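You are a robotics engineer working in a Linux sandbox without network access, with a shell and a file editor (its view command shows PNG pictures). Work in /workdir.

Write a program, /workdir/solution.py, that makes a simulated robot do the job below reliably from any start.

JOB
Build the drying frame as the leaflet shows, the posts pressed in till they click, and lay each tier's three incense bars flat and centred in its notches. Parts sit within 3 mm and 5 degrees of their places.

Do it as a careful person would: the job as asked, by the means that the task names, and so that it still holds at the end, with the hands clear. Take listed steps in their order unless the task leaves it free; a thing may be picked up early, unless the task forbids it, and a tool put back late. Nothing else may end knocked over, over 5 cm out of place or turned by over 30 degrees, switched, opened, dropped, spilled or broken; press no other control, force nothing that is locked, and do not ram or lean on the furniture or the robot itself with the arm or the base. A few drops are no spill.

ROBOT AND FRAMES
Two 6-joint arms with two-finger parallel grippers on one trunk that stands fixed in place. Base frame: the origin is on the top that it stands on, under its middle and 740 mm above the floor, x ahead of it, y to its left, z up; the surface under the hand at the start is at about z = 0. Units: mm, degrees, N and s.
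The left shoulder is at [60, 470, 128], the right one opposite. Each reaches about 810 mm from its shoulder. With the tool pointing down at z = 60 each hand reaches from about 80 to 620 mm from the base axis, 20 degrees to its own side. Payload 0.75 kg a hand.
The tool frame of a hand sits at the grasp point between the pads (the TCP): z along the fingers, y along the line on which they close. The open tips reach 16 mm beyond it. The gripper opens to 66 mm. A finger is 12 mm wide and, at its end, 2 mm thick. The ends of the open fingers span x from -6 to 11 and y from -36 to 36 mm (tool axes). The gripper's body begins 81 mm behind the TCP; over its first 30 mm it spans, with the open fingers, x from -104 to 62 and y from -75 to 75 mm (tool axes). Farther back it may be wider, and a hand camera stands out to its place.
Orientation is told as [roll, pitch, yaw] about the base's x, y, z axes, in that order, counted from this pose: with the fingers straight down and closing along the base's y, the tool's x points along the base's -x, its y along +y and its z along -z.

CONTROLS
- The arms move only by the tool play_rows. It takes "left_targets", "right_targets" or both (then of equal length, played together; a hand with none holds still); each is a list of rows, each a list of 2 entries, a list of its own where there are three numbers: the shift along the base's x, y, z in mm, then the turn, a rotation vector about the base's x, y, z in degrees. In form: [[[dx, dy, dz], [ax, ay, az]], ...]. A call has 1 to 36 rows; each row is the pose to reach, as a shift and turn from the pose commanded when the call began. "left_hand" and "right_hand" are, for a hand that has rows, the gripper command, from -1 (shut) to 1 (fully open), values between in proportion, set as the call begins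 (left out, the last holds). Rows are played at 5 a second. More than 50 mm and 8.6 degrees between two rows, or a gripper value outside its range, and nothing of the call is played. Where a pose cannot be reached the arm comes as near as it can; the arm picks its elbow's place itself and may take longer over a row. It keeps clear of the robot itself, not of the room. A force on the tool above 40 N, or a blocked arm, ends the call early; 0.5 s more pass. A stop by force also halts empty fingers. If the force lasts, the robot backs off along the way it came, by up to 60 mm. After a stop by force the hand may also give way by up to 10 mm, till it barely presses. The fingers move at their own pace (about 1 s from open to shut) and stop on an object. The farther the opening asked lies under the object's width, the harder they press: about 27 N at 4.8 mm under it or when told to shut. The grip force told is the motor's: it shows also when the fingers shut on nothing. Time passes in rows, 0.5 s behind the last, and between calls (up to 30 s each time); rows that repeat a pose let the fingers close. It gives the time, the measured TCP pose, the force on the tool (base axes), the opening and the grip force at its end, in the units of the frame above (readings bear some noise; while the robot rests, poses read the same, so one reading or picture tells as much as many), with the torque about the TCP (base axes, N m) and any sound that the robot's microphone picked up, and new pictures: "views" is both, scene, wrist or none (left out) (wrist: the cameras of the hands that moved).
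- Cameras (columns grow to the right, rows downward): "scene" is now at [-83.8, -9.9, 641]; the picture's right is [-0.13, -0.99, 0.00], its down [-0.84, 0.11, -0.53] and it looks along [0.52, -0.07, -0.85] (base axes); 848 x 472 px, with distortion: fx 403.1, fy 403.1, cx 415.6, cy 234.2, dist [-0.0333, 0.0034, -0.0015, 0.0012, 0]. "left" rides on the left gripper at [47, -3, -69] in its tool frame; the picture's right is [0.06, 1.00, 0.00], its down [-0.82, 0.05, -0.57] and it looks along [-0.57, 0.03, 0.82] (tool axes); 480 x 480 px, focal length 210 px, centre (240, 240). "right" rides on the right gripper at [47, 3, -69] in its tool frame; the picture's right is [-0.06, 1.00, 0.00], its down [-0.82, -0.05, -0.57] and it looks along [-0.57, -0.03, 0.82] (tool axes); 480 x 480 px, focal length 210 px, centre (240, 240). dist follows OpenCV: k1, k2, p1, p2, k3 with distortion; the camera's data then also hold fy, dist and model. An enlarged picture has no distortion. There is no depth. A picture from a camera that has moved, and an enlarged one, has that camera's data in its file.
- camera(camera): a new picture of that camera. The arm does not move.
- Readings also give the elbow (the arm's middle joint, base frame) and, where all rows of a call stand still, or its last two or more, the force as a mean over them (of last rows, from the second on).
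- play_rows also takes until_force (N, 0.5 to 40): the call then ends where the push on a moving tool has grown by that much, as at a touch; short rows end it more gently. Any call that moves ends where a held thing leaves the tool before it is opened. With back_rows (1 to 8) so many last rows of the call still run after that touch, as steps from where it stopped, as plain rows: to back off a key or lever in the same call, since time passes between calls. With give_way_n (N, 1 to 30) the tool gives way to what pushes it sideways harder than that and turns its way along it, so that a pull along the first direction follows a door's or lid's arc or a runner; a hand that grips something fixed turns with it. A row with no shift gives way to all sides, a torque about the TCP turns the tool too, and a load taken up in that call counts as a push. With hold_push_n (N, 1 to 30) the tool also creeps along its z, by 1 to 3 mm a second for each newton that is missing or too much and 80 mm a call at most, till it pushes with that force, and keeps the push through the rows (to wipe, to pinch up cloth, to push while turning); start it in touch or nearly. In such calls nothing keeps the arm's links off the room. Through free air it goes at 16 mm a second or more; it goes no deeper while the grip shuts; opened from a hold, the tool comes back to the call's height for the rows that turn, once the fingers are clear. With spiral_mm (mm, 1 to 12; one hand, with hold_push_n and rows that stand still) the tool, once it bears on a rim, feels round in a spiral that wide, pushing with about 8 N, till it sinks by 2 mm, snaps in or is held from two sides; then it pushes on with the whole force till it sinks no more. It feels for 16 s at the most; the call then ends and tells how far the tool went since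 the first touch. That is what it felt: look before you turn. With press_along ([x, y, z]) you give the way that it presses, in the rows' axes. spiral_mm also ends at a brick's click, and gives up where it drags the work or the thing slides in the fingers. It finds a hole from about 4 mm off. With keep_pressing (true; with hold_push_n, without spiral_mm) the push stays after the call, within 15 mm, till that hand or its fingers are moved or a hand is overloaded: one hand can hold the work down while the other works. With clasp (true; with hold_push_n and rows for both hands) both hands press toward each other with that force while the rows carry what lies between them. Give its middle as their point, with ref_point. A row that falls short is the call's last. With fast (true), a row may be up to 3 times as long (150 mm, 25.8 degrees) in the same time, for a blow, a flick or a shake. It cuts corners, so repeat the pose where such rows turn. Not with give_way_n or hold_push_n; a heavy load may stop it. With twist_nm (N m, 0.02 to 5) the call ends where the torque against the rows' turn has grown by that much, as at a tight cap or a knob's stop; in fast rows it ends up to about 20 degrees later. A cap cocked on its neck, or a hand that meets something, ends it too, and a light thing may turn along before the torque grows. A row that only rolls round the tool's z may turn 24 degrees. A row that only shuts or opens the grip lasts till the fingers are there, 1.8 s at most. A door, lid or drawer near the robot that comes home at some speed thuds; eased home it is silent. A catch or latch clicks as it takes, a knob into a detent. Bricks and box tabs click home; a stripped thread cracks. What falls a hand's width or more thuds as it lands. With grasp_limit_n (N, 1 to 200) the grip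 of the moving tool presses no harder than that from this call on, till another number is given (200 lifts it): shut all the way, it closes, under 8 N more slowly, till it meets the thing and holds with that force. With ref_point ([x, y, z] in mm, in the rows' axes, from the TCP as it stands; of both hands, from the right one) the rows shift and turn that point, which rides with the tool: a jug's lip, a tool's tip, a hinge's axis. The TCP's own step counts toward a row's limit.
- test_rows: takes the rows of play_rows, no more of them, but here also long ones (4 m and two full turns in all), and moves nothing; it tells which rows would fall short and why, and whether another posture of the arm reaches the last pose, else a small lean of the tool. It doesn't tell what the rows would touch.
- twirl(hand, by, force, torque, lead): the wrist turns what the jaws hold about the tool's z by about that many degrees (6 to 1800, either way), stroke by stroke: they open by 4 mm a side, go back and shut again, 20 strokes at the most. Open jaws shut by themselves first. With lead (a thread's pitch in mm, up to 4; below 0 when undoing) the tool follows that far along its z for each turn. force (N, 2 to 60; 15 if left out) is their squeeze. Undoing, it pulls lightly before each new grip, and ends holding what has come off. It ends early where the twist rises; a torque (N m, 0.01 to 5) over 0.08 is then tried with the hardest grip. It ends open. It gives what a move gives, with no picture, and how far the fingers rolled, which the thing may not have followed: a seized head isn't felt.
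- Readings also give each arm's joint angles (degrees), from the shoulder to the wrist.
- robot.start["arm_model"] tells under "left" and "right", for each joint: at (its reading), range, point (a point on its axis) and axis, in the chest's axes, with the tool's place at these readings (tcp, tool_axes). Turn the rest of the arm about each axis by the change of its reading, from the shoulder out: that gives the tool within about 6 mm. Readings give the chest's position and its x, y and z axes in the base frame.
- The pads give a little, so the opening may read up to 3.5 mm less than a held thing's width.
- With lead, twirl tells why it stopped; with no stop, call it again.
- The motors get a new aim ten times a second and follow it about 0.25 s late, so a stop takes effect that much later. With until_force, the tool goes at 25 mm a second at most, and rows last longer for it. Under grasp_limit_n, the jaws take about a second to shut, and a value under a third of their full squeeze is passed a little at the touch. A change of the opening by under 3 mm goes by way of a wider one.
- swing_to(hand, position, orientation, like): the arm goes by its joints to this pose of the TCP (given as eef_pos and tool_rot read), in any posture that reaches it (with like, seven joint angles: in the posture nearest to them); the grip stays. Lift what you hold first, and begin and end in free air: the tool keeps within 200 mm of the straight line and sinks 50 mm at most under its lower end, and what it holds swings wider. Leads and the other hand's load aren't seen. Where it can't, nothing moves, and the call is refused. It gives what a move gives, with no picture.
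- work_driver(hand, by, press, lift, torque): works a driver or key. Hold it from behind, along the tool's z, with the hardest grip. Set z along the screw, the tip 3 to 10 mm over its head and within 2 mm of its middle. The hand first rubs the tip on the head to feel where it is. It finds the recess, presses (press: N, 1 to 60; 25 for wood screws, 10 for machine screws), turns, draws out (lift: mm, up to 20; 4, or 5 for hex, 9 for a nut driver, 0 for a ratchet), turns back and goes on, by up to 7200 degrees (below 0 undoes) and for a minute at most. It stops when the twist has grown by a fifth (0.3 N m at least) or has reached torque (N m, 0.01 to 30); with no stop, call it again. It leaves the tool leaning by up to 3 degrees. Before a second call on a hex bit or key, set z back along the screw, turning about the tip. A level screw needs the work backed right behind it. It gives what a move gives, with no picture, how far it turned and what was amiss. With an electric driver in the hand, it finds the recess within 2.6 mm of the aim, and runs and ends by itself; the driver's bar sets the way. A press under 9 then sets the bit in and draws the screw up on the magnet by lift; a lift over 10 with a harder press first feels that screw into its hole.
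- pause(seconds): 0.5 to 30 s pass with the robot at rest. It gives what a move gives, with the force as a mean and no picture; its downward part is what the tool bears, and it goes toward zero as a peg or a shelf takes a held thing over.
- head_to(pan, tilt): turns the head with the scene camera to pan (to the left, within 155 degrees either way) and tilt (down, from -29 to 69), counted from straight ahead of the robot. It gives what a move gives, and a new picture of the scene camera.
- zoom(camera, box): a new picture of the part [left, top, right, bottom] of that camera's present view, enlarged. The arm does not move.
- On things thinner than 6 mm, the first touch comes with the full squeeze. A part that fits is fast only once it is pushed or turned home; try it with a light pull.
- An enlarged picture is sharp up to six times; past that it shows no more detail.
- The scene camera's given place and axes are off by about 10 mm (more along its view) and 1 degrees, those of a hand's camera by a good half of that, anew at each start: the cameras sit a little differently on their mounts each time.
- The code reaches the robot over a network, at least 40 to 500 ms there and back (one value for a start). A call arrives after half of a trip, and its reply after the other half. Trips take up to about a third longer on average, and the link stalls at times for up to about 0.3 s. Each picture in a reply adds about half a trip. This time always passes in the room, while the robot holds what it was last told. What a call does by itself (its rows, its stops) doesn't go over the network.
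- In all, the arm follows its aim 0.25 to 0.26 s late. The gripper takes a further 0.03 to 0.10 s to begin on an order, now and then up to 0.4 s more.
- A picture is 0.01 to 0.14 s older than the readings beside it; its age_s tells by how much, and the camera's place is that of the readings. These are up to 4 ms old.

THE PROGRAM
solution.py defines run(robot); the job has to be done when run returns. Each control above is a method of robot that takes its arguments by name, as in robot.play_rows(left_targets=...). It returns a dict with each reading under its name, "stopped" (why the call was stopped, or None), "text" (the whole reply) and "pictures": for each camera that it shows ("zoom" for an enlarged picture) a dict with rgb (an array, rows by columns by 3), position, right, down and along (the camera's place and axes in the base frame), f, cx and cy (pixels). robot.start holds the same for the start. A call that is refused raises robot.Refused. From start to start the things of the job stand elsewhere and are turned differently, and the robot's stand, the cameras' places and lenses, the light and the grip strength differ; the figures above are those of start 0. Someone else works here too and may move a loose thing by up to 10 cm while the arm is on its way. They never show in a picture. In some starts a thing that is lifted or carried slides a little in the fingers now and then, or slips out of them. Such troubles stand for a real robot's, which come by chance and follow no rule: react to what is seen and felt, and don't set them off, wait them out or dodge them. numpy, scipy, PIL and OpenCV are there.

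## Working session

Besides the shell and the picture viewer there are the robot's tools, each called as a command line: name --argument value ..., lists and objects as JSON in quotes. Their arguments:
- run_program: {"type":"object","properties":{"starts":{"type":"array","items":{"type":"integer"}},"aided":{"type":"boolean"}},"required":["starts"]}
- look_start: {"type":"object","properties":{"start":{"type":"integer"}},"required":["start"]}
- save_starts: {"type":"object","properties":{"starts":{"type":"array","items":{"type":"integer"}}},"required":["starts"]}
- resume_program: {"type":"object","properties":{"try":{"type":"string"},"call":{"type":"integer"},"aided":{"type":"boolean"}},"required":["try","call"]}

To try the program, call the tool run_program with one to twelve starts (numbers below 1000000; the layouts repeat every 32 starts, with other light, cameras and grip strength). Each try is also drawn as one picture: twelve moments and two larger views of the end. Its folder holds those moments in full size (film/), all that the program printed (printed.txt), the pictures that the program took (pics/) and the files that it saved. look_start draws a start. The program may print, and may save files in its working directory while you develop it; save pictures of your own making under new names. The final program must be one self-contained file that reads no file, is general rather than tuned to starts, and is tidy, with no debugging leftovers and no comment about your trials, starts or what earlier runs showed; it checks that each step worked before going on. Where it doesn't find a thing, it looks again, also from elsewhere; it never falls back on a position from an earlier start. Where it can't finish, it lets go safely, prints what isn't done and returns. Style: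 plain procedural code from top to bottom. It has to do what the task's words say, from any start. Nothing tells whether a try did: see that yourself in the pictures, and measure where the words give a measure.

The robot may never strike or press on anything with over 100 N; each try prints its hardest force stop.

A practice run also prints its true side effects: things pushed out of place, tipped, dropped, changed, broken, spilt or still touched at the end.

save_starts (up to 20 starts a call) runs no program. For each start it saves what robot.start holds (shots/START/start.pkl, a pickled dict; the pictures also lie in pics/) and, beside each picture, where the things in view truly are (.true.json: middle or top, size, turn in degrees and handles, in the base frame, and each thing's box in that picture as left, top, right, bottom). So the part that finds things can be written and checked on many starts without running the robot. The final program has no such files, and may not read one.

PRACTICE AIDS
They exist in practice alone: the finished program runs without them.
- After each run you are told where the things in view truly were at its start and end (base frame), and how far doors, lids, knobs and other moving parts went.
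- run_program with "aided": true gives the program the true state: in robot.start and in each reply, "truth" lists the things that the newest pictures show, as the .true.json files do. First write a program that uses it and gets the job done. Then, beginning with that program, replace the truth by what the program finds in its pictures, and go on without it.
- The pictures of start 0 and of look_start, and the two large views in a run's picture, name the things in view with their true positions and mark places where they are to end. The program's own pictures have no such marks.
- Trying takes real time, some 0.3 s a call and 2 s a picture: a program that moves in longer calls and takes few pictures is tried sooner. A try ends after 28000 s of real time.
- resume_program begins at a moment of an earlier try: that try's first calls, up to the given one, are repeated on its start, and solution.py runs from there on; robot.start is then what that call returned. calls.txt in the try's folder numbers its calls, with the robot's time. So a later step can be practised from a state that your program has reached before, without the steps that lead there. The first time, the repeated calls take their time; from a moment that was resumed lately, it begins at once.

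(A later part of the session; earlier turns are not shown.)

```bash
cd /workdir && cat src/d_shapes.py src/e_see.py
```

```text
# ---------------------------------------------------------------- the things and their edges

# Hue range and least strength, in a plane of log colour ratios that is set by the blue of the table.
HUES = {"table": (110, 180, 0.06), "green": (-145, -97, 0.17), "pale": (-97, -52, 0.2), "brown": (-52, -29, 0.17),
        "red": (-29, 5, 0.2)}
COLOURS = [*HUES, "grey", "robot"]
CORNERS = np.array([[x, y, z] for x in (-1, 1) for y in (-1, 1) for z in (-1, 1)], float)


def edge(start, end, face1, face2, crease=1.0, step=3.0):
    """Points along an edge. A row holds the point, its direction, the normals of the two faces that
    meet there, and how well the edge shows when it is not on the outline."""
    start, end = np.array(start, float), np.array(end, float)
    count = max(1, round(norm(end - start) / step))
    points = start + np.outer((np.arange(count) + 0.5) / count, end - start)
    return np.c_[points, np.tile(np.r_[unit(end - start), unit(face1), unit(face2), crease], (count, 1))]


def ring(x, y, z, radius, face1, face2, count=20):
    """A level circular edge; its faces' normals are given as (outward, upward)."""
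    angle = (np.arange(count) + 0.5) * 2 * np.pi / count
    out, up = np.c_[np.cos(angle), np.sin(angle), 0 * angle], np.array([0, 0, 1.0])
    return np.c_[[x, y, z] + radius * out, np.cross(up, out), face1[0] * out + face1[1] * up,
                 face2[0] * out + face2[1] * up, np.ones(count)]


def prism(profile, width, step=3.0):
    """The edges of a counter-clockwise (x, z) profile that is drawn out along y."""
    points = np.insert(np.array(profile, float), 1, 0, axis=1)
    ways = np.roll(points, -1, 0) - points
    faces, half, edges = np.cross([0, 1, 0], ways), np.array([0, width / 2, 0]), []
    for i, point in enumerate(points):
        edges += [edge(point + side, point + ways[i] + side, faces[i], side, step=step) for side in (half, -half)]
        if faces[i - 1] @ ways[i] < 0:
            edges.append(edge(point - half, point + half, faces[i - 1], faces[i], step=step))
    return np.vstack(edges)


def placed_edges(pose, edges):
    directions = edges[:, 3:12].reshape(-1, 3, 3) @ pose[:3, :3].T
    return np.c_[carry(pose, edges[:, :3]), directions.reshape(-1, 9), edges[:, 12:]]


def shape(colour, size, edges, blocks=None):
    """Blocks are the (middle, size) of the boxes that hide what lies behind the thing."""
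    blocks = np.array(blocks or [((0, 0, 0), size)], float)
    return Record(colour=colour, size=np.array(size, float), blocks=blocks,
                  edges=np.c_[edges, np.full(len(edges), COLOURS.index(colour))])


def slab_shape(colour, length, width, height, holes=(), foot=0.0, step=3.0):
    x, z = length / 2, height / 2
    edges = [prism([(-x, foot - z), (x, foot - z), (x, z), (-x, z)], width, step)]
    edges += [ring(hx, hy, z - 1.7, 6.17, (-0.7, 0.7), (-0.7, 0.7)) for hx, hy in holes]
    blocks = [((0, 0, foot / 2 - bool(holes)), (length, width, height - foot - 2 * bool(holes)))]
    return shape(colour, (length, width, height), np.vstack(edges), blocks)


def rail_shape():
    profile = [(-74.3, -14), (74.3, -14), (74.3, 14)]
    for x in NOTCHES[::-1]:
        profile += [(x + 11.8, 14), (x + 9, 10.9), (x + 9, 1), (x - 9, 1), (x - 9, 10.9), (x - 11.8, 14)]
    edges = [prism(profile + [(-74.3, 14)], 22)]
    edges += [ring(x, 0, 12.7, 6.5, (-0.7, 0.7), (-0.7, 0.7)) for x in (-HOLE_X, HOLE_X)]
    teeth = [((x, 0, -1), (length, 22, 26)) for x, length in ((-59, 30), (-17, 14), (17, 14), (59, 30))]
    return shape("pale", (148, 22, 28), np.vstack(edges), teeth + [((0, 0, -6.5), (148, 22, 15))])


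def bar_shape(colour, length):
    """A bar's edges are rounded and its ends cut askew, so only the middle of each end is drawn."""
    x, y, z = length / 2, 7, 4.5
    edges = [edge((2 - x, v * y, w * z), (x - 2, v * y, w * z), (0, v, 0), (0, 0, w)) for v in (-1, 1) for w in (-1, 1)]
    edges += [edge((u * x, -3, w * z), (u * x, 3, w * z), (u, 0, 0), (0, 0, w), step=0.8) for u in (-1, 1) for w in (-1, 1)]
    return shape(colour, (165, 15, 11), np.vstack(edges), [((0, 0, 0), (length, 2 * y, 2 * z))])


def post_shape():
    end, edges = POST_LENGTH / 2, []
    for angle in range(0, 360, 15):
        before, middle, after = turn("z", angle + np.array([-7.5, 0, 7.5]))[:, :3, 0]
        edges.append(edge(6 * middle - [0, 0, end - 2], 6 * middle + [0, 0, end - 2], before, after, crease=0))
    for up in (-1, 1):
        edges += [ring(0, 0, up * (end - 2), 6, (1, 0), (0.7, 0.7 * up), 28),
                  ring(0, 0, up * end, 4, (0, up), (0.7, 0.7 * up), 28)]
    edges = placed_edges(turn("y", 90), np.vstack(edges))
    edges[:, 12] *= 0.5
    return shape("pale", (POST_LENGTH, 12, 12), edges, [((0, 0, 0), (POST_LENGTH - 1, 8.6, 8.6))])


HOLE_X, HOLE_Y, NOTCHES, POST_LENGTH = 63.0, 60.0, (-34.0, 0.0, 34.0), 108.0
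HOLES = [(x, y) for y in (-HOLE_Y, HOLE_Y) for x in (HOLE_X, -HOLE_X)]
TIERS = ("green", "red", "yellow")
SHAPES = {"base": slab_shape("brown", 172, 200, 24, HOLES, foot=3, step=4), "rail": rail_shape(),
          "holder": slab_shape("brown", 190, 50, 24), "post": post_shape(),
          "green": bar_shape("green", 163.6), "red": bar_shape("red", 164.8), "yellow": bar_shape("pale", 162)}


def finger_shape(width):
    """The edges of the finger ends that a hand's camera sees, in the tool frame."""
    points = np.array([[12.96, 13.13, -10], [7.84, 1.54, 15.87], [7.84, 0, 15.87], [-0.85, 0, 15.87]])
    faces = [[1, 0.5, 0.5], [1, 0, 0.5], [0, -1, 0]]
    edges = [edge((start + [0, width / 2, 0]) * side, (end + [0, width / 2, 0]) * side, face * side, [0, 0, 0], step=1.2)
             for side in np.array([[1, 1, 1], [1, -1, 1]]) for start, end, face in zip(points, points[1:], faces)]
    return shape("grey", (0, 0, 0), np.vstack(edges))


# ---------------------------------------------------------------- fitting models to pictures

def guess(pose, doubt, parts=()):
    """A pose to be refined by pictures. Doubt is the spread of a shift and turn in its own frame, as six
    numbers or a matrix; parts are the (shape, pose in that frame) that move with it."""
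    doubt = np.diag(doubt) if np.ndim(doubt) == 1 else doubt
    edges = np.vstack([placed_edges(at, part.edges) for part, at in parts] or [np.zeros((0, 14))])
    return Record(first=pose, pose=pose, doubt=np.array(doubt, float), steps=np.zeros(6), parts=parts, edges=edges)


def set_steps(body, steps):
    body.steps, body.pose = steps, body.first @ pose_of(body.doubt @ steps)


def told_pose(picture):
    pose = shift(*picture["position"])
    pose[:3, :3] = Rotation.from_matrix(np.c_[picture["right"], picture["down"], picture["along"]]).as_matrix()
    return pose


def make_view(camera, picture, pose, doubt):
    """Sorts a picture's pixels by colour and readies it for edge finding. The table in a camera's first
    picture sets its colour balance and brightness."""
    rgb = picture["rgb"].astype(np.float32)
    soft = cv2.GaussianBlur(rgb, (0, 0), 0.8) + 4
    warm, cold, light = np.log(soft[..., 0] / soft[..., 1]), np.log(soft[..., 2] / soft[..., 1]), soft.mean(-1)
    if camera not in world.balance:
        lit = light > 0.55 * np.percentile(light, 80)
        blue = lit & (cold - warm > np.percentile((cold - warm)[lit], 92) - 0.15)
        world.balance[camera] = np.median(warm[blue]) + 0.2, np.median(cold[blue]) - 0.12, np.median(light[blue])
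    warm_cast, cold_cast, table_light = world.balance[camera]
    warm, cold = warm - warm_cast, cold - cold_cast
    hue, strength = np.degrees(np.arctan2(cold, warm)), np.hypot(warm, cold) - 3 / light
    masks = {name: (low <= hue) & (hue < high) & (strength > least) for name, (low, high, least) in HUES.items()}
    masks["grey"] = (light < 0.75 * table_light) & ~np.any(list(masks.values()), 0)
    masks["robot"] = cv2.morphologyEx(masks["grey"].astype(np.uint8), cv2.MORPH_OPEN, np.ones((7, 7))) > 0
    layers = cv2.GaussianBlur(np.vstack([masks[name] for name in COLOURS]) * np.uint8(255), (0, 0), 0.8)
    smooth = cv2.GaussianBlur(rgb, (0, 0), 0.6) * np.float32(120 / table_light)
    contrast = np.dstack([0.6 * smooth.mean(-1), 1.5 * (smooth[..., [0, 2]] - smooth[..., [1]])])
    return Record(masks=masks, layers=layers, blurred={}, contrast=contrast, eye=guess(pose, doubt),
                  rgb=picture["rgb"],  #D
                  f=picture["f"], centre=np.array([picture["cx"], picture["cy"]]) - 0.5, size=np.array(rgb.shape[1::-1]))


def project(view, points):
    local = carry(inv(view.eye.pose), points)
    return local[..., :2] / np.maximum(local[..., 2:], 1) * view.f + view.centre


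def sample(image, pixels):
    return cv2.remap(image, pixels.astype(np.float32), None, cv2.INTER_LINEAR, borderMode=cv2.BORDER_REPLICATE)


def colour_at(view, layers, colours, pixels):
    """How much each row of pixels has of its colour."""
    pixels = pixels.astype(np.float32)
    pixels[..., 1] = pixels[..., 1].clip(0, view.size[1] - 1)
    pixels[..., 1] += view.size[1] * np.reshape(colours, (-1, 1))
    return sample(layers, pixels) / np.float32(255)


def blocks_of(parts):
    """The hiding boxes of (shape, pose) pairs, a little shrunk so that they spare their own edges."""
    return [(pose @ shift(*middle), size / 2 - 0.3) for part, pose in parts for middle, size in part.blocks]


def hidden(eye, points, blocks):
    result = np.zeros(len(points), bool)
    for pose, half in blocks:
        start = (points - pose[:3, 3]) @ pose[:3, :3]
        ray = (eye - points) @ pose[:3, :3] + 1e-9
        one, other = (-half - start) / ray, (half - start) / ray
        near, far = np.minimum(one, other).max(1), np.maximum(one, other).min(1)
        result |= (half > 0).all() & (near < far) & (far > 0) & (near < 1)
    return result


def edges_in_view(view, body, blocks):
    """The body's edge points that the view shows, and how they move in it with the body and the camera."""
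    eye = view.eye.pose[:3, 3]
    edges = placed_edges(body.pose, body.edges)
    sight = unit(eye - edges[:, :3])
    facing = np.c_[(sight * edges[:, 6:9]).sum(1), (sight * edges[:, 9:12]).sum(1)]
    two_faced = edges[:, 9:12].any(1)
    rim = facing.min(1) < 0.03
    pixels = project(view, edges[:, :3])
    keep = ((facing.max(1) > 0.03) | ~two_faced) & (rim | (edges[:, 12] > 0))
    keep &= ((pixels > 3) & (pixels < view.size - 4)).all(1) & ((edges[:, :3] - eye) @ view.eye.pose[:3, 2] > 15)
    keep[keep] = ~hidden(eye, edges[keep, :3], blocks)
    edges, pixels, rim, own = edges[keep], pixels[keep], rim[keep], body.edges[keep, :3]
    along = unit(project(view, edges[:, :3] + 0.2 * edges[:, 3:6]) - pixels)
    across = along[:, ::-1] * [1, -1]
    outward = project(view, edges[:, :3] + 0.2 * (edges[:, 6:9] + edges[:, 9:12])) - pixels
    across *= np.where((outward * across).sum(1) < 0, -1, 1)[:, None]
    local = carry(inv(view.eye.pose), edges[:, :3])
    pull = np.c_[across, -(across * local[:, :2]).sum(1) / local[:, 2]] * view.f / local[:, 2:]
    own_pull = pull @ (inv(view.eye.pose) @ body.pose)[:3, :3]
    return Record(pixels=pixels, along=along, across=across, rim=rim, colours=edges[:, 13],
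                  by_body=np.c_[own_pull, np.radians(np.cross(own, own_pull))] @ body.doubt,
                  by_eye=-np.c_[pull, np.radians(np.cross(local, pull))] @ view.eye.doubt)


def match_edges(view, seen, reach):
    """For each model point: how far across its edge the best real edge lies, and how much to trust it."""
    offsets = np.arange(-reach - 1.5, reach + 1.51, 0.5)
    across = seen.across[:, None]
    lines = seen.pixels[:, None] + across * offsets[:, None]
    profile = sum(sample(view.contrast, lines + seen.along[:, None] * side) for side in (-1.2, 0, 1.2)) / 3
    slope = norm(profile[:, 4:] - profile[:, :-4], axis=2)
    before, here, after, offsets, lines = slope[:, :-2], slope[:, 1:-1], slope[:, 2:], offsets[3:-3], lines[:, 3:-3]
    inside, outside = (colour_at(view, view.layers, seen.colours, lines + side * across) for side in (-3, 3))
    likely = np.where(seen.rim[:, None], (0.05 + 0.95 * inside) * (1 - 0.6 * outside), 0.03 + 0.47 * inside * outside)
    robot = colour_at(view, view.layers, np.full(len(lines), COLOURS.index("robot")), lines + 3 * across)
    likely *= (1 - 0.8 * robot * seen.rim[:, None]) * (here >= before) * (here > after)
    best = np.arange(len(lines)), np.argmax(likely * np.sqrt(here) * np.exp(-0.5 * (offsets / reach) ** 2), 1)
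    bend = np.minimum(before[best] - 2 * here[best] + after[best], -1e-6)
    miss = offsets[best[1]] + 0.25 * np.clip((before[best] - after[best]) / bend, -1, 1)
    return miss, likely[best] * np.clip((here[best] - 3) / 12, 0, 1)


def take_best(view, body, seen, trials, margin):
    """Makes that step of the body and the camera after which the outline best hugs the body's colour."""
    if margin not in view.blurred:
        view.blurred[margin] = cv2.blur(cv2.blur(view.layers, (margin + 1,) * 2), (margin + 1,) * 2)
    rim = np.flatnonzero(seen.rim)[::seen.rim.sum() // 160 + 1]
    across = seen.across[rim, None]
    moved = seen.pixels[rim, None] + (np.c_[seen.by_body, seen.by_eye][rim] @ trials.T)[..., None] * across
    inside, outside = (colour_at(view, view.blurred[margin], seen.colours[rim], moved + side * across)
                       for side in (-margin, margin))
    robot = colour_at(view, view.blurred[margin], np.full(len(rim), COLOURS.index("robot")), moved + margin * across)
    trials = trials + np.r_[body.steps, view.eye.steps]
    best = trials[np.argmax(((inside - outside) * (1 - 0.7 * robot)).sum(0) - 0.3 * (trials ** 2).sum(1))]
    set_steps(body, best[:6])
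    set_steps(view.eye, best[6:])


def search(view, body, blocks):
    """Tries many poses within the doubt, ever more finely, and then slides the body along its length."""
    random = np.random.default_rng(0)
    for spread in 1.2 / 2 ** np.arange(7):
        seen = edges_in_view(view, body, blocks)
        if seen.rim.sum() < 8:
            return
        slopes = np.c_[seen.by_body, seen.by_eye][seen.rim]
        scatter = spread * np.sqrt((slopes ** 2).sum(1).mean())
        if scatter < 1.5:
            break
        _, gains, ways = np.linalg.svd(slopes, full_matrices=False)
        ways = ways[gains > 0.08 * gains[0]]
        sizes = spread * np.linspace(0, 1, min(500 * len(ways), 2000)) ** 0.3
        trials = random.normal(size=(len(sizes), len(ways))) @ ways * sizes[:, None]
        take_best(view, body, seen, trials, 2 if scatter < 12 else 4 if scatter < 24 else 8)
    lengthwise = np.r_[unit(np.linalg.pinv(body.doubt)[:, 0]), np.zeros(6)]
    take_best(view, body, seen, np.outer(np.linspace(-3, 3, 121), lengthwise), 2)


def fit(views, bodies, others=(), sought=None, reaches=(6, 4, 3, 2)):
    """Moves bodies and cameras within their doubts till the models' edges lie on the pictures' edges.
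    Each body gets its match (0 to 1) and the share of its outline that was in sight, both per view.
    Returns the certainty (inverse covariance) of all the steps."""
    def blocks():
        return blocks_of([(part, body.pose @ at) for body in bodies for part, at in body.parts] + list(others))

    for body in bodies if sought is None else sought:
        search(views[0], body, blocks())
    moving = list(bodies) + [view.eye for view in views]
    for reach in reaches:
        slopes, misses, trusts, boxes = [], [], [], blocks()
        for b, body in enumerate(bodies):
            body.match, body.shown = np.zeros((2, len(views)))
            for v, view in enumerate(views):
                seen = edges_in_view(view, body, boxes)
                if not len(seen.pixels):
                    continue
                miss, trust = match_edges(view, seen, reach)
                slope = np.zeros((len(miss), len(moving), 6))
                slope[:, b], slope[:, len(bodies) + v] = seen.by_body, seen.by_eye
                slopes.append(slope.reshape(len(miss), -1))
                misses.append(miss)
                trusts.append(trust)
                body.match[v], body.shown[v] = judge(view, seen, miss, trust)
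                body.__dict__.setdefault("dots", {})[v] = seen.pixels, (np.abs(miss) < 1.5) & (trust > 0.1)  #D
        steps = np.concatenate([each.steps for each in moving])
        certainty, change = np.eye(len(steps)), np.zeros(len(steps))
        if not slopes:
            break
        slope, miss, trust = np.vstack(slopes), np.concatenate(misses), np.concatenate(trusts)
        for scale in reach * np.array([1, 0.6, 0.4, 0.3, 0.25, 0.25]):
            weight = trust / (1 + ((slope @ change - miss) / scale) ** 2) ** 2 / (reach / 2) ** 2
            certainty = slope.T @ (slope * weight[:, None]) + np.eye(len(steps))
            change = np.linalg.solve(certainty, slope.T @ (weight * miss) - steps)
        for each, new in zip(moving, (steps + change).reshape(-1, 6)):
            set_steps(each, new)
    return certainty


def judge(view, seen, miss, trust):
    """The share of the outline that lies on real edges, and how many of its points the robot leaves free."""
    dark = np.full(len(miss), COLOURS.index("robot"))
    behind_robot = colour_at(view, view.layers, dark, seen.pixels[:, None] + 3 * seen.across[:, None])[:, 0] > 0.5
    free = seen.rim & ~behind_robot
    return ((np.abs(miss) < 1.5) & (trust > 0.15))[free].sum() / max(free.sum(), 8), free.sum()


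def zoom_view(box, doubt=(0, 0, 0, 0, 0, 0)):
    picture = world.robot.zoom(camera="scene", box=[int(side) for side in box])["pictures"]["zoom"]
    return make_view("scene", picture, told_pose(picture) @ world.scene_error, doubt)


def scene_view(around=None, doubt=(0, 0, 0, 0, 0, 0)):
    """A new picture of the scene camera: all of it, or enlarged around some points."""
    if around is None:
        return zoom_view([0, 0, *world.scene.size], doubt)
    pixels = project(world.scene, around)
    half = np.max((np.ptp(pixels, axis=0) / 2 + 12) / world.scene.size).clip(0.09, 0.5) * world.scene.size
    middle = np.clip((pixels.min(0) + pixels.max(0)) / 2, half, world.scene.size - half)
    return zoom_view(np.r_[middle - half, middle + half], doubt)


def aim_head(pan, tilt):
    world.reading, world.pan = world.robot.head_to(pan=pan, tilt=tilt), pan
    picture = world.reading["pictures"]["scene"]
    world.scene = make_view("scene", picture, told_pose(picture) @ world.scene_error, np.zeros(6))


def hand_view(arm):
    """A new picture of the hand's camera, with the arm's readings at that time."""
    play(arm, [arm.command], views="wrist")
    return make_view(arm.name, world.reading["pictures"][arm.name], tool(arm) @ arm.mount, np.zeros(6))
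```

```bash
cd /workdir && cat src/f_find.py
```

```text
# ---------------------------------------------------------------- finding the things

NEEDED = {"base": 1, "holder": 1, "post": 4, "rail": 6, "green": 3, "red": 3, "yellow": 3}
HOLDER_SEATS = [shift(x, 0, 51) @ turn("y", -90) for x in (-69.75, -23.25, 23.25, 69.75)]
ROLLS = {"rail": (0, 90, -90, 180), **{colour: (0, 90) for colour in TIERS}}
CELL = 3.5
PLAN = np.stack(np.meshgrid(np.arange(-190, 820, CELL), np.arange(-680, 680, CELL), indexing="ij"), -1)


def things_of(kind):
    return [thing for thing in world.things if thing.kind == kind]


def parts_of(things):
    return [(SHAPES[thing.kind], thing.pose) for thing in things]


def without(things, *left_out):
    return [thing for thing in things if not any(thing is other for other in left_out)]


def corners_of(part, pose):
    return carry(pose, CORNERS * part.size / 2)


def roll_of(kind, pose):
    """By how much a part has rolled off its proper side."""
    return max(ROLLS.get(kind, (0,)), key=lambda roll: (pose @ turn("x", -roll))[2, 2])


def rolled_size(part, roll):
    return np.abs(turn("x", roll)[:3, :3] @ part.size)


def stands(thing):
    return abs(thing.pose[2, 0]) > 0.9


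def lies_flat(kind, pose):
    """Whether both ends of a part rest on the table."""
    length, _, height = rolled_size(SHAPES[kind], roll_of(kind, pose))
    return pose[2, 3] + abs(pose[2, 0]) * length / 2 < height / 2 + 4


def lies_awry(thing):
    if thing.kind == "post":
        return not any(norm((thing.pose - holder.pose @ seat)[:3, 3]) < 15
                       for holder in things_of("holder") for seat in HOLDER_SEATS)
    return roll_of(thing.kind, thing.pose) != 0 or not lies_flat(thing.kind, thing.pose)


def level_doubt(pose, slide, spin, rise=0.0, tilt=0.0):
    """A doubt given along the table's axes, turned into the frame of the pose."""
    return np.kron(np.eye(2), pose[:3, :3].T) * [slide, slide, rise, tilt, tilt, spin]


def levelled(view, found, model):
    """The pose found, slid along the line of sight to the height of the model pose and given its tilt."""
    eye = view.eye.pose[:3, 3]
    ray = found[:3, 3] - eye
    pose = turn("z", gap(model, found)[5]) @ model
    pose[:3, 3] = eye + ray * (model[2, 3] - eye[2]) / ray[2]
    return pose


def seen_at(view, image, points, outside=0.0):
    return cv2.remap(image, project(view, points).astype(np.float32), None, cv2.INTER_LINEAR, borderValue=outside)


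def from_above(view, mask, height, outside=0.0):
    """A mask of the picture as it lies on the plan of the table, at that height."""
    return seen_at(view, mask.astype(np.float32), np.dstack([PLAN, np.full(PLAN.shape[:2], height)]), outside)


def covered_by(view, parts):
    mask = np.zeros(view.size[::-1], np.uint8)
    for part, pose in parts:
        corners = corners_of(part, pose)
        if ((corners - view.eye.pose[:3, 3]) @ view.eye.pose[:3, 2]).min() > 5:
            cv2.fillConvexPoly(mask, cv2.convexHull(project(view, corners).round().astype(np.int32)), 1)
    return cv2.dilate(mask, np.ones((3, 3))) > 0


def filled(view, part, pose, others):
    """How much of the part's length has its colour in the picture, and how much of that length is in sight."""
    spine = carry(pose, np.outer(np.linspace(-0.46, 0.46, 24), [part.size[0], 0, 0]))
    pixels = project(view, spine)[None]
    free = ((pixels[0] > 0) & (pixels[0] < view.size - 1)).all(1)
    free &= ~hidden(view.eye.pose[:3, 3], spine, blocks_of(parts_of(others)))
    free &= colour_at(view, view.layers, COLOURS.index("robot"), pixels)[0] < 0.5
    own = colour_at(view, view.layers, COLOURS.index(part.colour), pixels)[0] > 0.4
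    return own[free].sum() / max(free.sum(), 1), free.mean()


def relief(margin):
    """How high the known things stand over the plan of the table, all widened by the margin."""
    heights = np.zeros(PLAN.shape[:2], np.float32)
    boxes = [carry(pose, CORNERS * (half + [margin, margin, 1])) for pose, half in blocks_of(parts_of(world.things))]
    for corners in sorted(boxes, key=lambda corners: corners[:, 2].max()):
        cells = ((corners[:, :2] - PLAN[0, 0]) / CELL).round().astype(np.int32)
        cv2.fillConvexPoly(heights, cv2.convexHull(cells[:, ::-1].copy()), corners[:, 2].max())
    return heights


def resting_poses(heights, points, angle, length, height):
    """How a rod with that heading comes to rest on a relief, with its middle over each of the points."""
    level, along = turn("z", angle), np.linspace(-length / 2, length / 2, 16)
    cells = (points[:, None] + np.outer(along, level[:2, 0]) - PLAN[0, 0]) / CELL
    below = sample(heights, cells[..., ::-1])
    slopes = (below[:, None, 8:] - below[:, :8, None]) / (along[8:] - along[:8, None])
    middles = (below[:, :8, None] - slopes * along[:8, None]).reshape(len(points), -1)
    pitch = np.arctan(slopes.reshape(len(points), -1)[np.arange(len(points)), middles.argmax(1)])
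    poses = level @ turn("y", -np.degrees(pitch))
    poses[:, :3, 3] = np.c_[points, middles.max(1) + height / 2 / np.cos(pitch)]
    return poses


def likely_places(view, part, roll, count):
    """The resting poses in which the most unexplained colour lies in the shape of the part."""
    length, width, height = rolled_size(part, roll)
    heights, known = relief(min(width / 2 - 3, 10)), parts_of(world.things)
    own = view.masks[part.colour] & ~covered_by(view, [each for each in known if each[0].colour == part.colour])
    unseen = (view.masks["robot"] | covered_by(view, known)) & ~own
    highest, possible = cv2.dilate(heights, np.ones((41, 41))), False
    for level in (0, 12, 30, 60, 90) if world.upset else (0,):
        near = cv2.dilate(from_above(view, own, level + height / 2) * world.table, np.ones((15, 15))) > 0.5
        possible |= near & (level <= highest) & (from_above(view, own | unseen, level + height / 2, outside=1) > 0.5)
    points = PLAN[possible & (world.table > 0)]
    points = points[::len(points) // 5000 + 1]
    if not len(points):
        return []
    along, across = (np.linspace(-1, 1, min(int(side / 14) + 2, 11)) for side in (length, width))
    inside = np.array([(u * (length / 2 - 4), v * (width / 2 - 4), 0) for u in along for v in across])
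    around = np.array([(u, v, 0) for u in along for v in (-1, 1)] + [(u, v / 2, 0) for u in (-1, 1) for v in across])
    around = around * (np.array([length, width, 0]) / 2 + height / 2 + 5)
    own, evidence = own.astype(np.float32), (own + 0.3 * unseen).astype(np.float32)
    best, poses, places = np.zeros(len(points)), np.zeros((len(points), 4, 4)), []
    for angle in range(0, 180, 4):
        resting = resting_poses(heights * world.upset, points, angle, length, height)
        scores = (seen_at(view, evidence, carry(resting, inside), outside=0.3).mean(1)
                  - seen_at(view, own, carry(resting, around)).mean(1))
        poses[scores > best], best = resting[scores > best], np.maximum(best, scores)
    while len(places) < count and best.max() > 0.42:
        top = poses[np.argmax(best)]
        places.append(top @ turn("x", roll))
        best[(np.abs(carry(inv(top), poses[:, :3, 3])) < [0.8 * length, width, 8]).all(1)] = 0
    return places


def test_place(view, kind, pose, doubt, others):
    """Fits a thing near a pose. Its score is high only if both its edges and its colour are there."""
    if kind == "holder":
        return test_holder(view, pose, doubt, others)
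    body = guess(pose, doubt, [(SHAPES[kind], np.eye(4))])
    fit([view], [body], parts_of(others))
    colour, body.in_sight = filled(view, SHAPES[kind], body.pose, others)
    body.score = body.match[0] * colour ** 2
    return body


def test_holder(view, pose, doubt, others):
    """The holder is dark and partly hidden by its posts, so these are fitted with it and its colour decides."""
    parts = [(SHAPES["holder"], np.eye(4))] + [(SHAPES["post"], seat) for seat in HOLDER_SEATS]
    others = [thing for thing in others if thing.kind != "post"]
    bodies = [guess(pose @ shift(slide * norm(doubt[0])), doubt, parts) for slide in (0, -2, 2, -4, 4)]
    for body in bodies:
        fit([view], [body], parts_of(others))
    body = max(bodies, key=lambda each: each.match[0])
    top = [filled(view, SHAPES["holder"], body.pose @ shift(0, side, 12), others) for side in (-15, 15)]
    body.score, body.in_sight = max(top)
    return body


def overlaps(kind, pose):
    """Whether a thing in this pose would lie within a known one."""
    spine = carry(pose, np.outer(np.linspace(-0.45, 0.45, 25), [SHAPES[kind].size[0], 0, 0]))
    return any((np.abs(carry(inv(thing.pose), spine)) < SHAPES[thing.kind].size / 2).all(1).mean() > 0.25
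               for thing in world.things)


def add_thing(kind, pose, slot=None):
    world.things.append(Record(kind=kind, pose=pose, slot=slot))


def forget(thing):
    world.things = without(world.things, thing)


def lacking(kind):
    return NEEDED[kind] - len(things_of(kind))


def free_slots(kind, tier):
    taken = [thing.slot for thing in world.things if thing.slot is not None]
    return [slot for slot in slots_of(kind, tier) if not any(norm((slot - other)[:3, 3]) < 1 for other in taken)]


def find_seated_posts(view):
    """Looks for posts in the holder and, after a mishap, for one that has dropped into a hole of the base."""
    seats = [holder.pose @ seat for holder in things_of("holder") for seat in HOLDER_SEATS]
    seats += [shift(z=3) @ world.base.pose @ slot for slot in free_slots("post", 0) if world.upset]
    for pose in seats:
        if lacking("post") and not overlaps("post", pose):
            body = test_place(view, "post", pose, level_doubt(pose, 2, 0, 0.5, 1 + 2 * world.upset), world.things)
            dbg("seat", body.pose[:3, 3], body.match, body.score, body.in_sight)  #D
            if body.score > 0.3:
                add_thing("post", body.pose)


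def test_threaded(view, slot, others):
    """The best fit of a rail that hangs on its posts, at any height over its slot."""
    poses = [shift(z=height) @ world.base.pose @ slot for height in np.arange(0, entry_height("rail", slot) + 6, 12)]
    bodies = [test_place(view, "rail", pose, level_doubt(pose, 0.7, 0.4, 4, 0.5 + 2 * (pose is not poses[0])), others)
              for pose in poses]
    return max(bodies, key=lambda body: body.score + 0.1 * (body is bodies[0]))


def find_threaded_rails(view):
    """Looks for a rail that has dropped onto its posts."""
    built = len(frame_things()) - len(laid_bars()) - 5
    for slot in free_slots("rail", built // 2) if lacking("rail") and built >= 0 else []:
        body = test_threaded(view, slot, world.things)
        dbg("threaded", body.pose[:3, 3], body.match, body.score, body.in_sight)  #D
        if lacking("rail") and body.score > 0.65:
            add_thing("rail", world.base.pose @ slot, slot)


def find_lying(view, kind):
    """Looks for parts of a kind that lie on the table or, after a mishap, any way up and on other things."""
    found = []
    for roll in (ROLLS.get(kind, (0,)) if world.upset else (0,)) if lacking(kind) else ():
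        for pose in likely_places(view, SHAPES[kind], roll, lacking(kind) + 3):
            flat = lies_flat(kind, pose)
            body = test_place(view, kind, pose, level_doubt(pose, 5, 3, 8, 0.5 if flat else 6), world.things)
            dbg("place", kind, roll, flat, body.pose[:3, 3], heading(body.pose), body.pose[2, 0], body.match, body.score, body.in_sight)  #D
            if body.score > 0.5:
                found.append((body.score + 0.03 * flat - 0.02 * bool(roll), levelled(view, body.pose, pose) if flat else body.pose))
    for _, pose in sorted(found, key=lambda each: -each[0]):
        if lacking(kind) and not overlaps(kind, pose):
            add_thing(kind, pose)


def find_missing(view):
    """Adds the things that the view shows and that are not known yet."""
    find_lying(view, "base")
    find_lying(view, "holder")
    find_seated_posts(view)
    if world.upset:
        find_threaded_rails(view)
    for kind in ("rail", *TIERS, "post"):
        find_lying(view, kind)


def frame_things():
    return [world.base] + [thing for thing in world.things if thing.slot is not None]


def loose_things():
    return without(world.things, *frame_things(), *[arm.load for arm in world.arms])


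def frame_parts():
    """The frame as far as it is built, in the frame of its base. The bars are too lumpy to go by."""
    return [(SHAPES[thing.kind], inv(world.base.pose) @ thing.pose) for thing in frame_things() if thing.kind not in TIERS]


def laid_bars():
    return [thing for thing in frame_things() if thing.kind in TIERS]


def move_frame(pose):
    world.base.pose = pose
    for thing in frame_things()[1:]:
        thing.pose = pose @ thing.slot


def locate_frame(view, others):
    """Follows the frame if it has slid a little on the table."""
    frame = guess(world.base.pose, [3, 3, 0, 0, 0, 1], frame_parts())
    fit([view], [frame], others)
    dbg("frame", frame.doubt @ frame.steps, frame.match)  #D
    if frame.match[0] < 0.5:
        raise Trouble("the frame is not where it was")
    move_frame(frame.pose)


def find_frame(view):
    """Looks for the frame where it was and all around."""
    frames = [guess(world.base.pose, [3, 3, 0, 0, 0, 1], frame_parts())]
    frames += [guess(world.base.pose @ shift(x, y), [22, 22, 0, 0, 0, 10], frame_parts())
               for x in (0, -35, 35, -70, 70, -105, 105) for y in (0, -50, 50, -100, 100)]
    for tried, frame in enumerate(frames, 1):
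        fit([view], [frame], parts_of(laid_bars()))
        if frame.match[0] > 0.75:
            break
    frame = max(frames[:tried], key=lambda frame: frame.match[0])
    dbg("find frame", tried, gap(world.base.pose, frame.pose), frame.match)  #D
    if frame.match[0] < 0.5:
        raise Trouble("the frame is not in sight")
    move_frame(frame.pose)


def forget_moved(view):
    """Follows the loose things that have shifted a little, and forgets those that have left their places."""
    for thing in loose_things():
        doubt = level_doubt(thing.pose, 2, 1, 3, 0.5)
        body = test_place(view, thing.kind, thing.pose, doubt, without(world.things, thing))
        if body.in_sight > 0.3 and body.score < (0.3 if thing.kind == "post" else 0.45):
            dbg("gone", thing.kind, thing.pose[:3, 3], body.score, body.in_sight)  #D
            forget(thing)
        elif body.score > 0.7 and norm((body.pose - thing.pose)[:3, 3]) > 3:
            thing.pose = levelled(view, body.pose, thing.pose)


def find_table(view):
    """Measures the blue table top; the walls stand at its far and right edges."""
    blue = PLAN[cv2.morphologyEx(from_above(view, view.masks["table"], 0), cv2.MORPH_OPEN, np.ones((9, 9))) > 0.5]
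    if len(blue) < 5000:
        raise Trouble("the table is not in sight")
    low, high = np.percentile(blue, [0.1, 99.9], axis=0)
    world.far, world.right = high[0], min(low[1], -585)
    world.table = ((PLAN > low) & (PLAN < high)).all(-1).astype(np.float32)


def find_leaflet(view):
    """The foot of the leaflet, which leans against the far wall behind the base: x and both ends in y."""
    x, y = world.base.pose[:2, 3]
    paper = from_above(view, ~np.any(list(view.masks.values()), 0), 0)
    paper = cv2.morphologyEx(paper, cv2.MORPH_OPEN, np.ones((3, 3))) > 0.5
    cells = PLAN[paper & (PLAN[..., 0] > x + 95) & (PLAN[..., 0] < world.far - 100) & (np.abs(PLAN[..., 1] - y) < 330)]
    if len(cells) < 300:
        return world.far - 205, y - 270, y + 270
    foot = np.percentile(cells[:, 0], 1)
    low, high = np.percentile(cells[cells[:, 0] < foot + 45, 1], [1, 99])
    return foot - 3, min(low - 8, high - 420), max(high + 8, low + 420)
```

```bash
cd /workdir && cat src/g_plan.py src/h_cal.py
```

```text
# ---------------------------------------------------------------- keeping clear of things

FAR_ENOUGH, TRAVEL_ROOM, WORK_ROOM = 30.0, 20.0, 3.0
# Slices of a finger: x range, thickness, z range.
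FINGER = [(-4, 10, 3.7, 10, 16), (-6, 11, 6, 5, 10), (-8, 12, 8.2, 0, 5), (-13, 14, 12.5, -10, 0),
          (-22, 20, 18, -30, -10), (-32, 28, 26, -81, -30)]
# Boxes of the arm: the frame they ride on and two opposite corners.
ARM_BOXES = [(1, (-25, -36, 130), (75, 36, 315)), (2, (-30, -30, 0), (30, 30, 285)),
             (6, (-116, -24, -140), (-28, 24, -81)), (6, (-28, -76, -111), (28, 76, -81)),
             (6, (28, -13, -111), (63, 13, -68)), (6, (-38, -38, -228), (38, 38, -111))]


def box(low, high, pose=np.eye(4)):
    low, high = np.array(low, float), np.array(high, float)
    return pose @ shift(*(low + high) / 2), np.abs(high - low) / 2


def arm_boxes(arm, path, width, load=None):
    """The arm's boxes all along a path; load is a held (shape, pose in the tool frame)."""
    frames = links(arm, np.atleast_2d(path))
    boxes = [(frame, *box(low, high)) for frame, low, high in ARM_BOXES]
    boxes += [(6, *box((x0, side * width / 2, z0), (x1, side * (width / 2 + thick), z1)))
              for side in (-1, 1) for x0, x1, thick, z0, z1 in FINGER]
    if load:
        boxes.append((6, load[1], load[0].size / 2))
    return np.stack([frames[frame] @ pose for frame, pose, _ in boxes], 1), np.array([half for *_, half in boxes])


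def obstacles(arm, *left_out, extra=(), brush=0.0):
    """All the boxes that this arm has to keep clear of. Brush is how far it may nudge loose things aside."""
    foot, low, high = world.leaflet
    boxes = [box((-400, -900, -50), (900, 900, -1.5)), box((world.far, -900, 0), (1200, 900, 900)),
             box((-400, -1000, 0), (900, world.right, 900)),
             box((0, low, 0), (80, high, 320), shift(foot) @ turn("y", 29)),
             box((-36, -36, 0), (36, 36, 800)), box((-52, -52, 0), (52, 52, 20))]
    for each in world.arms:
        x, y, z = each.shoulder
        boxes += [box((x - 92, y - 92, 0), (x + 92, y + 92, 25)), box((x - 58, y - 58, 0), (x + 58, y + 58, z + 35))]
        if each is not arm:
            poses, halves = arm_boxes(each, each.rest, 66)
            boxes += zip(poses[0], halves)
    things = without(world.things, *[each.load for each in world.arms], *left_out)
    boxes += [(pose, (part.size / 2 - [brush, brush, 0]).clip(1)) for part, pose in parts_of(things)]
    boxes += [(pose, part.size / 2) for part, pose in extra]
    return np.array([pose for pose, _ in boxes]), np.array([half for _, half in boxes])


def separation(pose_a, half_a, pose_b, half_b):
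    """For pairs of boxes: the widest gap between them along any of their separating axes."""
    a, b = np.swapaxes(pose_a[:, :3, :3], 1, 2), np.swapaxes(pose_b[:, :3, :3], 1, 2)
    axes = unit(np.concatenate([a, b, np.cross(a[:, :, None], b[:, None]).reshape(-1, 9, 3) + 1e-6], 1))
    spans = np.abs(axes @ pose_a[:, :3, :3]) @ half_a[..., None] + np.abs(axes @ pose_b[:, :3, :3]) @ half_b[..., None]
    return (np.abs(axes @ (pose_b[:, :3, 3:] - pose_a[:, :3, 3:])) - spans).max((1, 2))


def room_at(arm, postures, width, around, load=None):
    """The room that the arm has in each of these postures; below zero where it cannot be."""
    postures = np.atleast_2d(postures)
    if len(postures) > 400:
        return np.concatenate([room_at(arm, half, width, around, load) for half in np.array_split(postures, 2)])
    possible = ((postures > JOINT_LOW) & (postures < JOINT_HIGH)).all(1)
    rooms = np.full(len(postures), -1.0)
    if not possible.any():
        return rooms
    poses, halves = arm_boxes(arm, postures[possible], width, load)
    room = np.full(len(poses), FAR_ENOUGH)
    spans, other_spans = ((np.abs(p[..., :3, :3]) @ h[..., None])[..., 0] for p, h in ((poses, halves), around))
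    apart = np.abs(poses[:, :, None, :3, 3] - around[0][:, :3, 3]) - spans[:, :, None] - other_spans
    point, own, other = np.nonzero(apart.max(-1) < FAR_ENOUGH)
    np.minimum.at(room, point, separation(poses[point, own], halves[own], around[0][other], around[1][other]))
    point, link, own = np.array(np.meshgrid(range(len(poses)), [0, 1], [2, 3, len(halves) - 1])).reshape(3, -1)
    np.minimum.at(room, point, 3 * separation(poses[point, link], halves[link], poses[point, own], halves[own]))
    rooms[possible] = room
    return rooms


def room_along(arm, path, width, around, load=None):
    """The room at each point of a path; there is none where the joints would have to jump."""
    smooth = np.r_[True, np.abs(np.diff(path, axis=0)).max(1) < 25]
    return np.where(smooth, room_at(arm, path, width, around, load), -1.0)


def way_out(arm, pose, width, around, load=None):
    """A straight path from a tool pose into the open, as steep and then as short as can be; or None."""
    least = min(WORK_ROOM, room_at(arm, joints_for(arm, pose), width, around, load)[0] - 0.3)
    slopes = [(turn("z", np.arange(0, 360, 24)) @ turn("y", lean))[:, :3, 2] for lean in (12, 25, 45, 70)]
    for ways in [[np.array([0, 0, 1.0]), -pose[:3, 2]]] + slopes:
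        paths = []
        for path in [tool_line(arm, pose, shift(*200 * way) @ pose) for way in ways]:
            room = room_along(arm, path, width, around, load)
            ends = np.flatnonzero((room > TRAVEL_ROOM + 2) & (np.minimum.accumulate(room) > max(least, 0)))
            if len(ends):
                paths.append((ends[0] - room[:ends[0] + 1].min(), path[:ends[0] + 1]))
        if paths:
            return min(paths, key=lambda each: each[0])[1]
    return None


def way_up(arm, width, around, load):
    """From a tight spot straight up: into the open, or as far as the arm reaches."""
    path = np.vstack([joints(arm), tool_line(arm, tool(arm), shift(z=160) @ tool(arm))[1:]])
    path = path[np.logical_and.accumulate(((path > JOINT_LOW - 3) & (path < JOINT_HIGH + 3)).all(1))]
    if not len(path):
        return joints(arm)[None]
    clear = np.flatnonzero(room_at(arm, path, width, around, load) > TRAVEL_ROOM + 2)
    return path[:clear[0] + 1] if len(clear) else path


def way_between(arm, start, end, width, around, load=None):
    """A path through the open between two joint positions: direct, or else by way of one or two others."""
    def free(one, other):
        return room_along(arm, joint_line(one, other), width, around, load).min() >= least

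    least = min(TRAVEL_ROOM, room_at(arm, start, width, around, load)[0] - 1)
    if free(start, end):
        return joint_line(start, end)
    random = np.random.default_rng(0)
    vias = start + (end - start) * random.uniform(0, 1, (600, 1))
    vias += (random.normal(size=(600, 6)) * [20, 20, 25, 25, 30, 40] - [0, 15, 0, 0, 0, 0]) * random.uniform(0.2, 1.5, (600, 1))
    vias = list(vias[room_at(arm, vias, width, around, load) >= FAR_ENOUGH])
    weights = np.array([2, 2, 1.5, 1, 1, 0.7])
    vias.sort(key=lambda via: norm((via - start) * weights) + norm((via - end) * weights))
    firsts, lasts = [], []
    for via in vias:
        firsts += [via] if free(start, via) else []
        lasts += [via] if free(via, end) else []
        for first, last in [(a, b) for a in firsts for b in lasts if a is via or b is via][::-1][:12]:
            if free(first, last):
                return np.vstack([joint_line(start, first), joint_line(first, last), joint_line(last, end)])
    raise Trouble("there is no free way for the arm")


def load_of(arm):
    return (SHAPES[arm.load.kind], arm.in_hand) if arm.load else None


def run_path(arm, path, step=30.0):
    """Follows a path that should be free, and makes sure that the arm has got to its end."""
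    stopped = follow(arm, path, step)
    if stopped:
        raise Trouble(f"the {arm.name} arm was stopped: {stopped}")
    if norm(gap(tool(arm), tool_at(arm, path[-1]))[:3]) > 15:
        raise Trouble(f"the {arm.name} arm fell short")


def go_to(arm, pose):
    """Takes the tool out into the open, across, and in to the pose."""
    width, around, load = opening(arm), obstacles(arm), load_of(arm)
    leave, enter = (way_out(arm, end, width, around, load) for end in (tool(arm), pose))
    if leave is None:
        leave = way_up(arm, width, around, load)
    if enter is None:
        raise Trouble("there is no free way to that place")
    across = way_between(arm, leave[-1], enter[-1], width, around, load)
    arm.parked = False
    if len(leave) > 3:
        run_path(arm, leave, 14)
    else:
        across = np.vstack([leave, across])
    if len(enter) > 3:
        run_path(arm, across)
        run_path(arm, enter[::-1], 14)
    else:
        run_path(arm, np.vstack([across, enter[::-1]]))


def park(*arms):
    for arm in arms:
        if not arm.parked:
            go_to(arm, tool_at(arm, arm.rest))
            arm.parked = True


def go_straight(arm, pose, step=12.0, free=True):
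    """Moves the tool along a straight line. Returns by how much the pads miss their goal."""
    path = tool_line(arm, tool(arm), pose)
    if np.isnan(path).any():
        raise Trouble("the place is out of reach")
    stopped = follow(arm, path, step, free)
    if stopped:
        raise Trouble(f"the {arm.name} arm was stopped: {stopped}")
    return (carry(tool(arm), [PAD]) - carry(pose, [PAD]))[0]


def settle(arm, pose, points, within):
    """Brings the tool to a nearby pose, till the points that it carries are that close to their goals."""
    for _ in range(5):
        miss = carry(tool(arm), points) - carry(pose, points)
        dbg("settle", gap(pose, tool(arm)))  #D
        if norm(miss * [1, 1, 0.5], axis=1).max() < within:
            return
        go_straight(arm, pose)


# ---------------------------------------------------------------- calibration

# The unknowns: for each arm six joint offsets and six of its camera's mount, then x, y and turn of the base.
CALIBRATION_DOUBT = np.array(2 * [2, 1.5, 1.5, 3, 2, 2.5, 4, 4, 4, 0.4, 0.4, 0.4] + [25, 25, 2.5])


def built_mount(arm):
    side = -SIDES[arm.name]
    return shift(47, 2.8 * side, -67.8) @ turn("z", 3.45 * side) @ turn("y", -35.1) @ turn("z", 90)


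def calibrated(values, arm, base):
    """The joint offsets, camera mount and base pose that these values stand for."""
    own = values[:12] if arm is world.arms[0] else values[12:24]
    return own[:6], built_mount(arm) @ pose_of(own[6:]), base @ pose_of([*values[24:26], 0, 0, 0, values[26]])


def expected_eye(values, shot, base):
    """Where the camera of a shot should be, seen from the tool or from the base."""
    offsets, mount, base = calibrated(values, shot.arm, base)
    return mount if shot.joints is None else inv(base) @ tool_at(shot.arm, shot.joints + offsets) @ mount


def eye_slopes(values, shot, base):
    eye = expected_eye(values, shot, base)
    return eye, np.array([six_of(inv(eye) @ expected_eye(values + 0.01 * step, shot, base)) / 0.01
                          for step in np.eye(len(values))]).T


def measure_eye(shot, values, spread, base):
    """Finds the camera's pose in a shot, starting from what is known so far."""
    eye, slopes = eye_slopes(values, shot, base)
    doubt = np.linalg.cholesky(1.5 * slopes @ spread @ slopes.T + np.diag([2, 2, 2, 0.3, 0.3, 0.3]) ** 2)
    shot.view.eye = guess(eye, doubt)
    body = guess(np.eye(4), np.zeros(6), [(shot.part, np.eye(4))])
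    certainty = fit([shot.view], [body])[6:, 6:] - 0.999 * np.eye(6)
    play_in_joints = [0.3, 0.3, 0.3, 0.05, 0.05, 0.05] if shot.joints is None else [0.7, 0.7, 0.7, 0.12, 0.12, 0.12]
    shot.weight = inv(2 * doubt @ inv(certainty) @ doubt.T + np.diag(play_in_joints) ** 2)
    shot.eye, shot.good = shot.view.eye.pose, body.match[0] > 0.6 and body.shown[0] > 25
    dbg("eye", shot.arm.name, shot.joints is None, six_of(inv(eye) @ shot.eye), body.match, body.shown)  #D


def solve_calibration(values, shots, base):
    for _ in range(2):
        certainty = np.diag(CALIBRATION_DOUBT ** -2)
        pull = -certainty @ values
        for shot in [shot for shot in shots if shot.good]:
            eye, slopes = eye_slopes(values, shot, base)
            miss = six_of(inv(eye) @ shot.eye)
            weight = shot.weight / (1 + (len(shots) > 6) * (miss @ shot.weight @ miss) / 40)
            certainty += slopes.T @ weight @ slopes
            pull += slopes.T @ weight @ miss
        values = values + np.linalg.solve(certainty, pull)
    return values, inv(certainty)


def viewpoints(arm, point, count):
    """Tool poses from which the hand's camera sees a point, as different in their joints as can be."""
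    random, around, choices = np.random.default_rng(1), obstacles(arm), []
    inward = -45 * SIDES[arm.name]
    for _ in range(400):
        pose = (turn("z", inward + random.uniform(-70, 70)) @ turn("y", -random.uniform(0, 50))
                @ turn("z", random.choice([0, 180, 180]) + random.uniform(-50, 50)) @ DOWN)
        sight = (pose @ arm.mount)[:3, :3] @ unit([0, -0.35, 1])
        pose[:3, 3] = point - random.uniform(230, 300) * sight - pose[:3, :3] @ arm.mount[:3, 3]
        q = joints_for(arm, pose)
        if sight[2] < -0.7 and q[2] > 35 and q[4] > 25 and abs(q[5]) < 150 and pose[2, 3] > 150:
            wobbles = [joints_for(arm, shift(*25 * way) @ pose) for way in ([0, 0, -1] * np.ones(3), np.eye(3)[0])]
            if room_at(arm, [q] + wobbles, 66, around).min() >= FAR_ENOUGH:
                choices.append(q)
    chosen = choices[:1]
    while 0 < len(chosen) < min(count, len(choices)):
        chosen.append(max(choices, key=lambda q: min(norm((q - other) * [2, 2, 1, 1, 1, 0.6]) for other in chosen)))
    return [tool_at(arm, q) for q in sorted(chosen, key=lambda q: q[5] * SIDES[arm.name])]


def calibrate_arms():
    """Shows each hand's camera the base from many sides and solves for the true joints, mounts and base."""
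    base, shots = world.base.pose, []
    values, spread = np.zeros(27), np.diag(CALIBRATION_DOUBT ** 2)
    for arm in world.arms:
        for number, pose in enumerate(viewpoints(arm, base[:3, 3], 7)):
            go_to(arm, pose)
            set_grip(arm, (66, 30)[number % 2])
            view = hand_view(arm)
            for q, part in ((None, finger_shape(opening(arm))), (read_joints(arm), SHAPES["base"])):
                shots.append(Record(arm=arm, view=view, joints=q, part=part))
                measure_eye(shots[-1], values, spread, base)
            values, spread = solve_calibration(values, shots, base)
            arm.offsets, arm.mount, _ = calibrated(values, arm, base)
        park(arm)
    for shot in shots:
        measure_eye(shot, values, spread, base)
    values, spread = solve_calibration(values, shots, base)
    for arm in world.arms:
        arm.offsets, arm.mount, world.base.pose = calibrated(values, arm, base)
        if sum(shot.good for shot in shots if shot.arm is arm and shot.joints is not None) < 4:
            raise Trouble(f"the {arm.name} camera does not find the base")
    dbg("calibration", values, np.sqrt(np.diag(spread)), "base", world.base.pose[:3, 3], heading(world.base.pose))  #D


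def calibrate_scene(doubt):
    """Finds the scene camera's true pose from an enlarged picture of the base."""
    view = scene_view(corners_of(SHAPES["base"], world.base.pose) + CORNERS * [30, 30, 0], doubt)
    body = test_place(view, "base", world.base.pose, np.zeros(6), without(world.things, world.base))
    dbg("scene camera", six_of(inv(view.eye.first) @ view.eye.pose), body.match)  #D
    if body.match[0] < 0.6:
        raise Trouble("the base is not where it was")
    correction = inv(view.eye.first) @ view.eye.pose
    world.scene_error = world.scene_error @ correction
    world.scene.eye = guess(world.scene.eye.pose @ correction, np.zeros(6))
```

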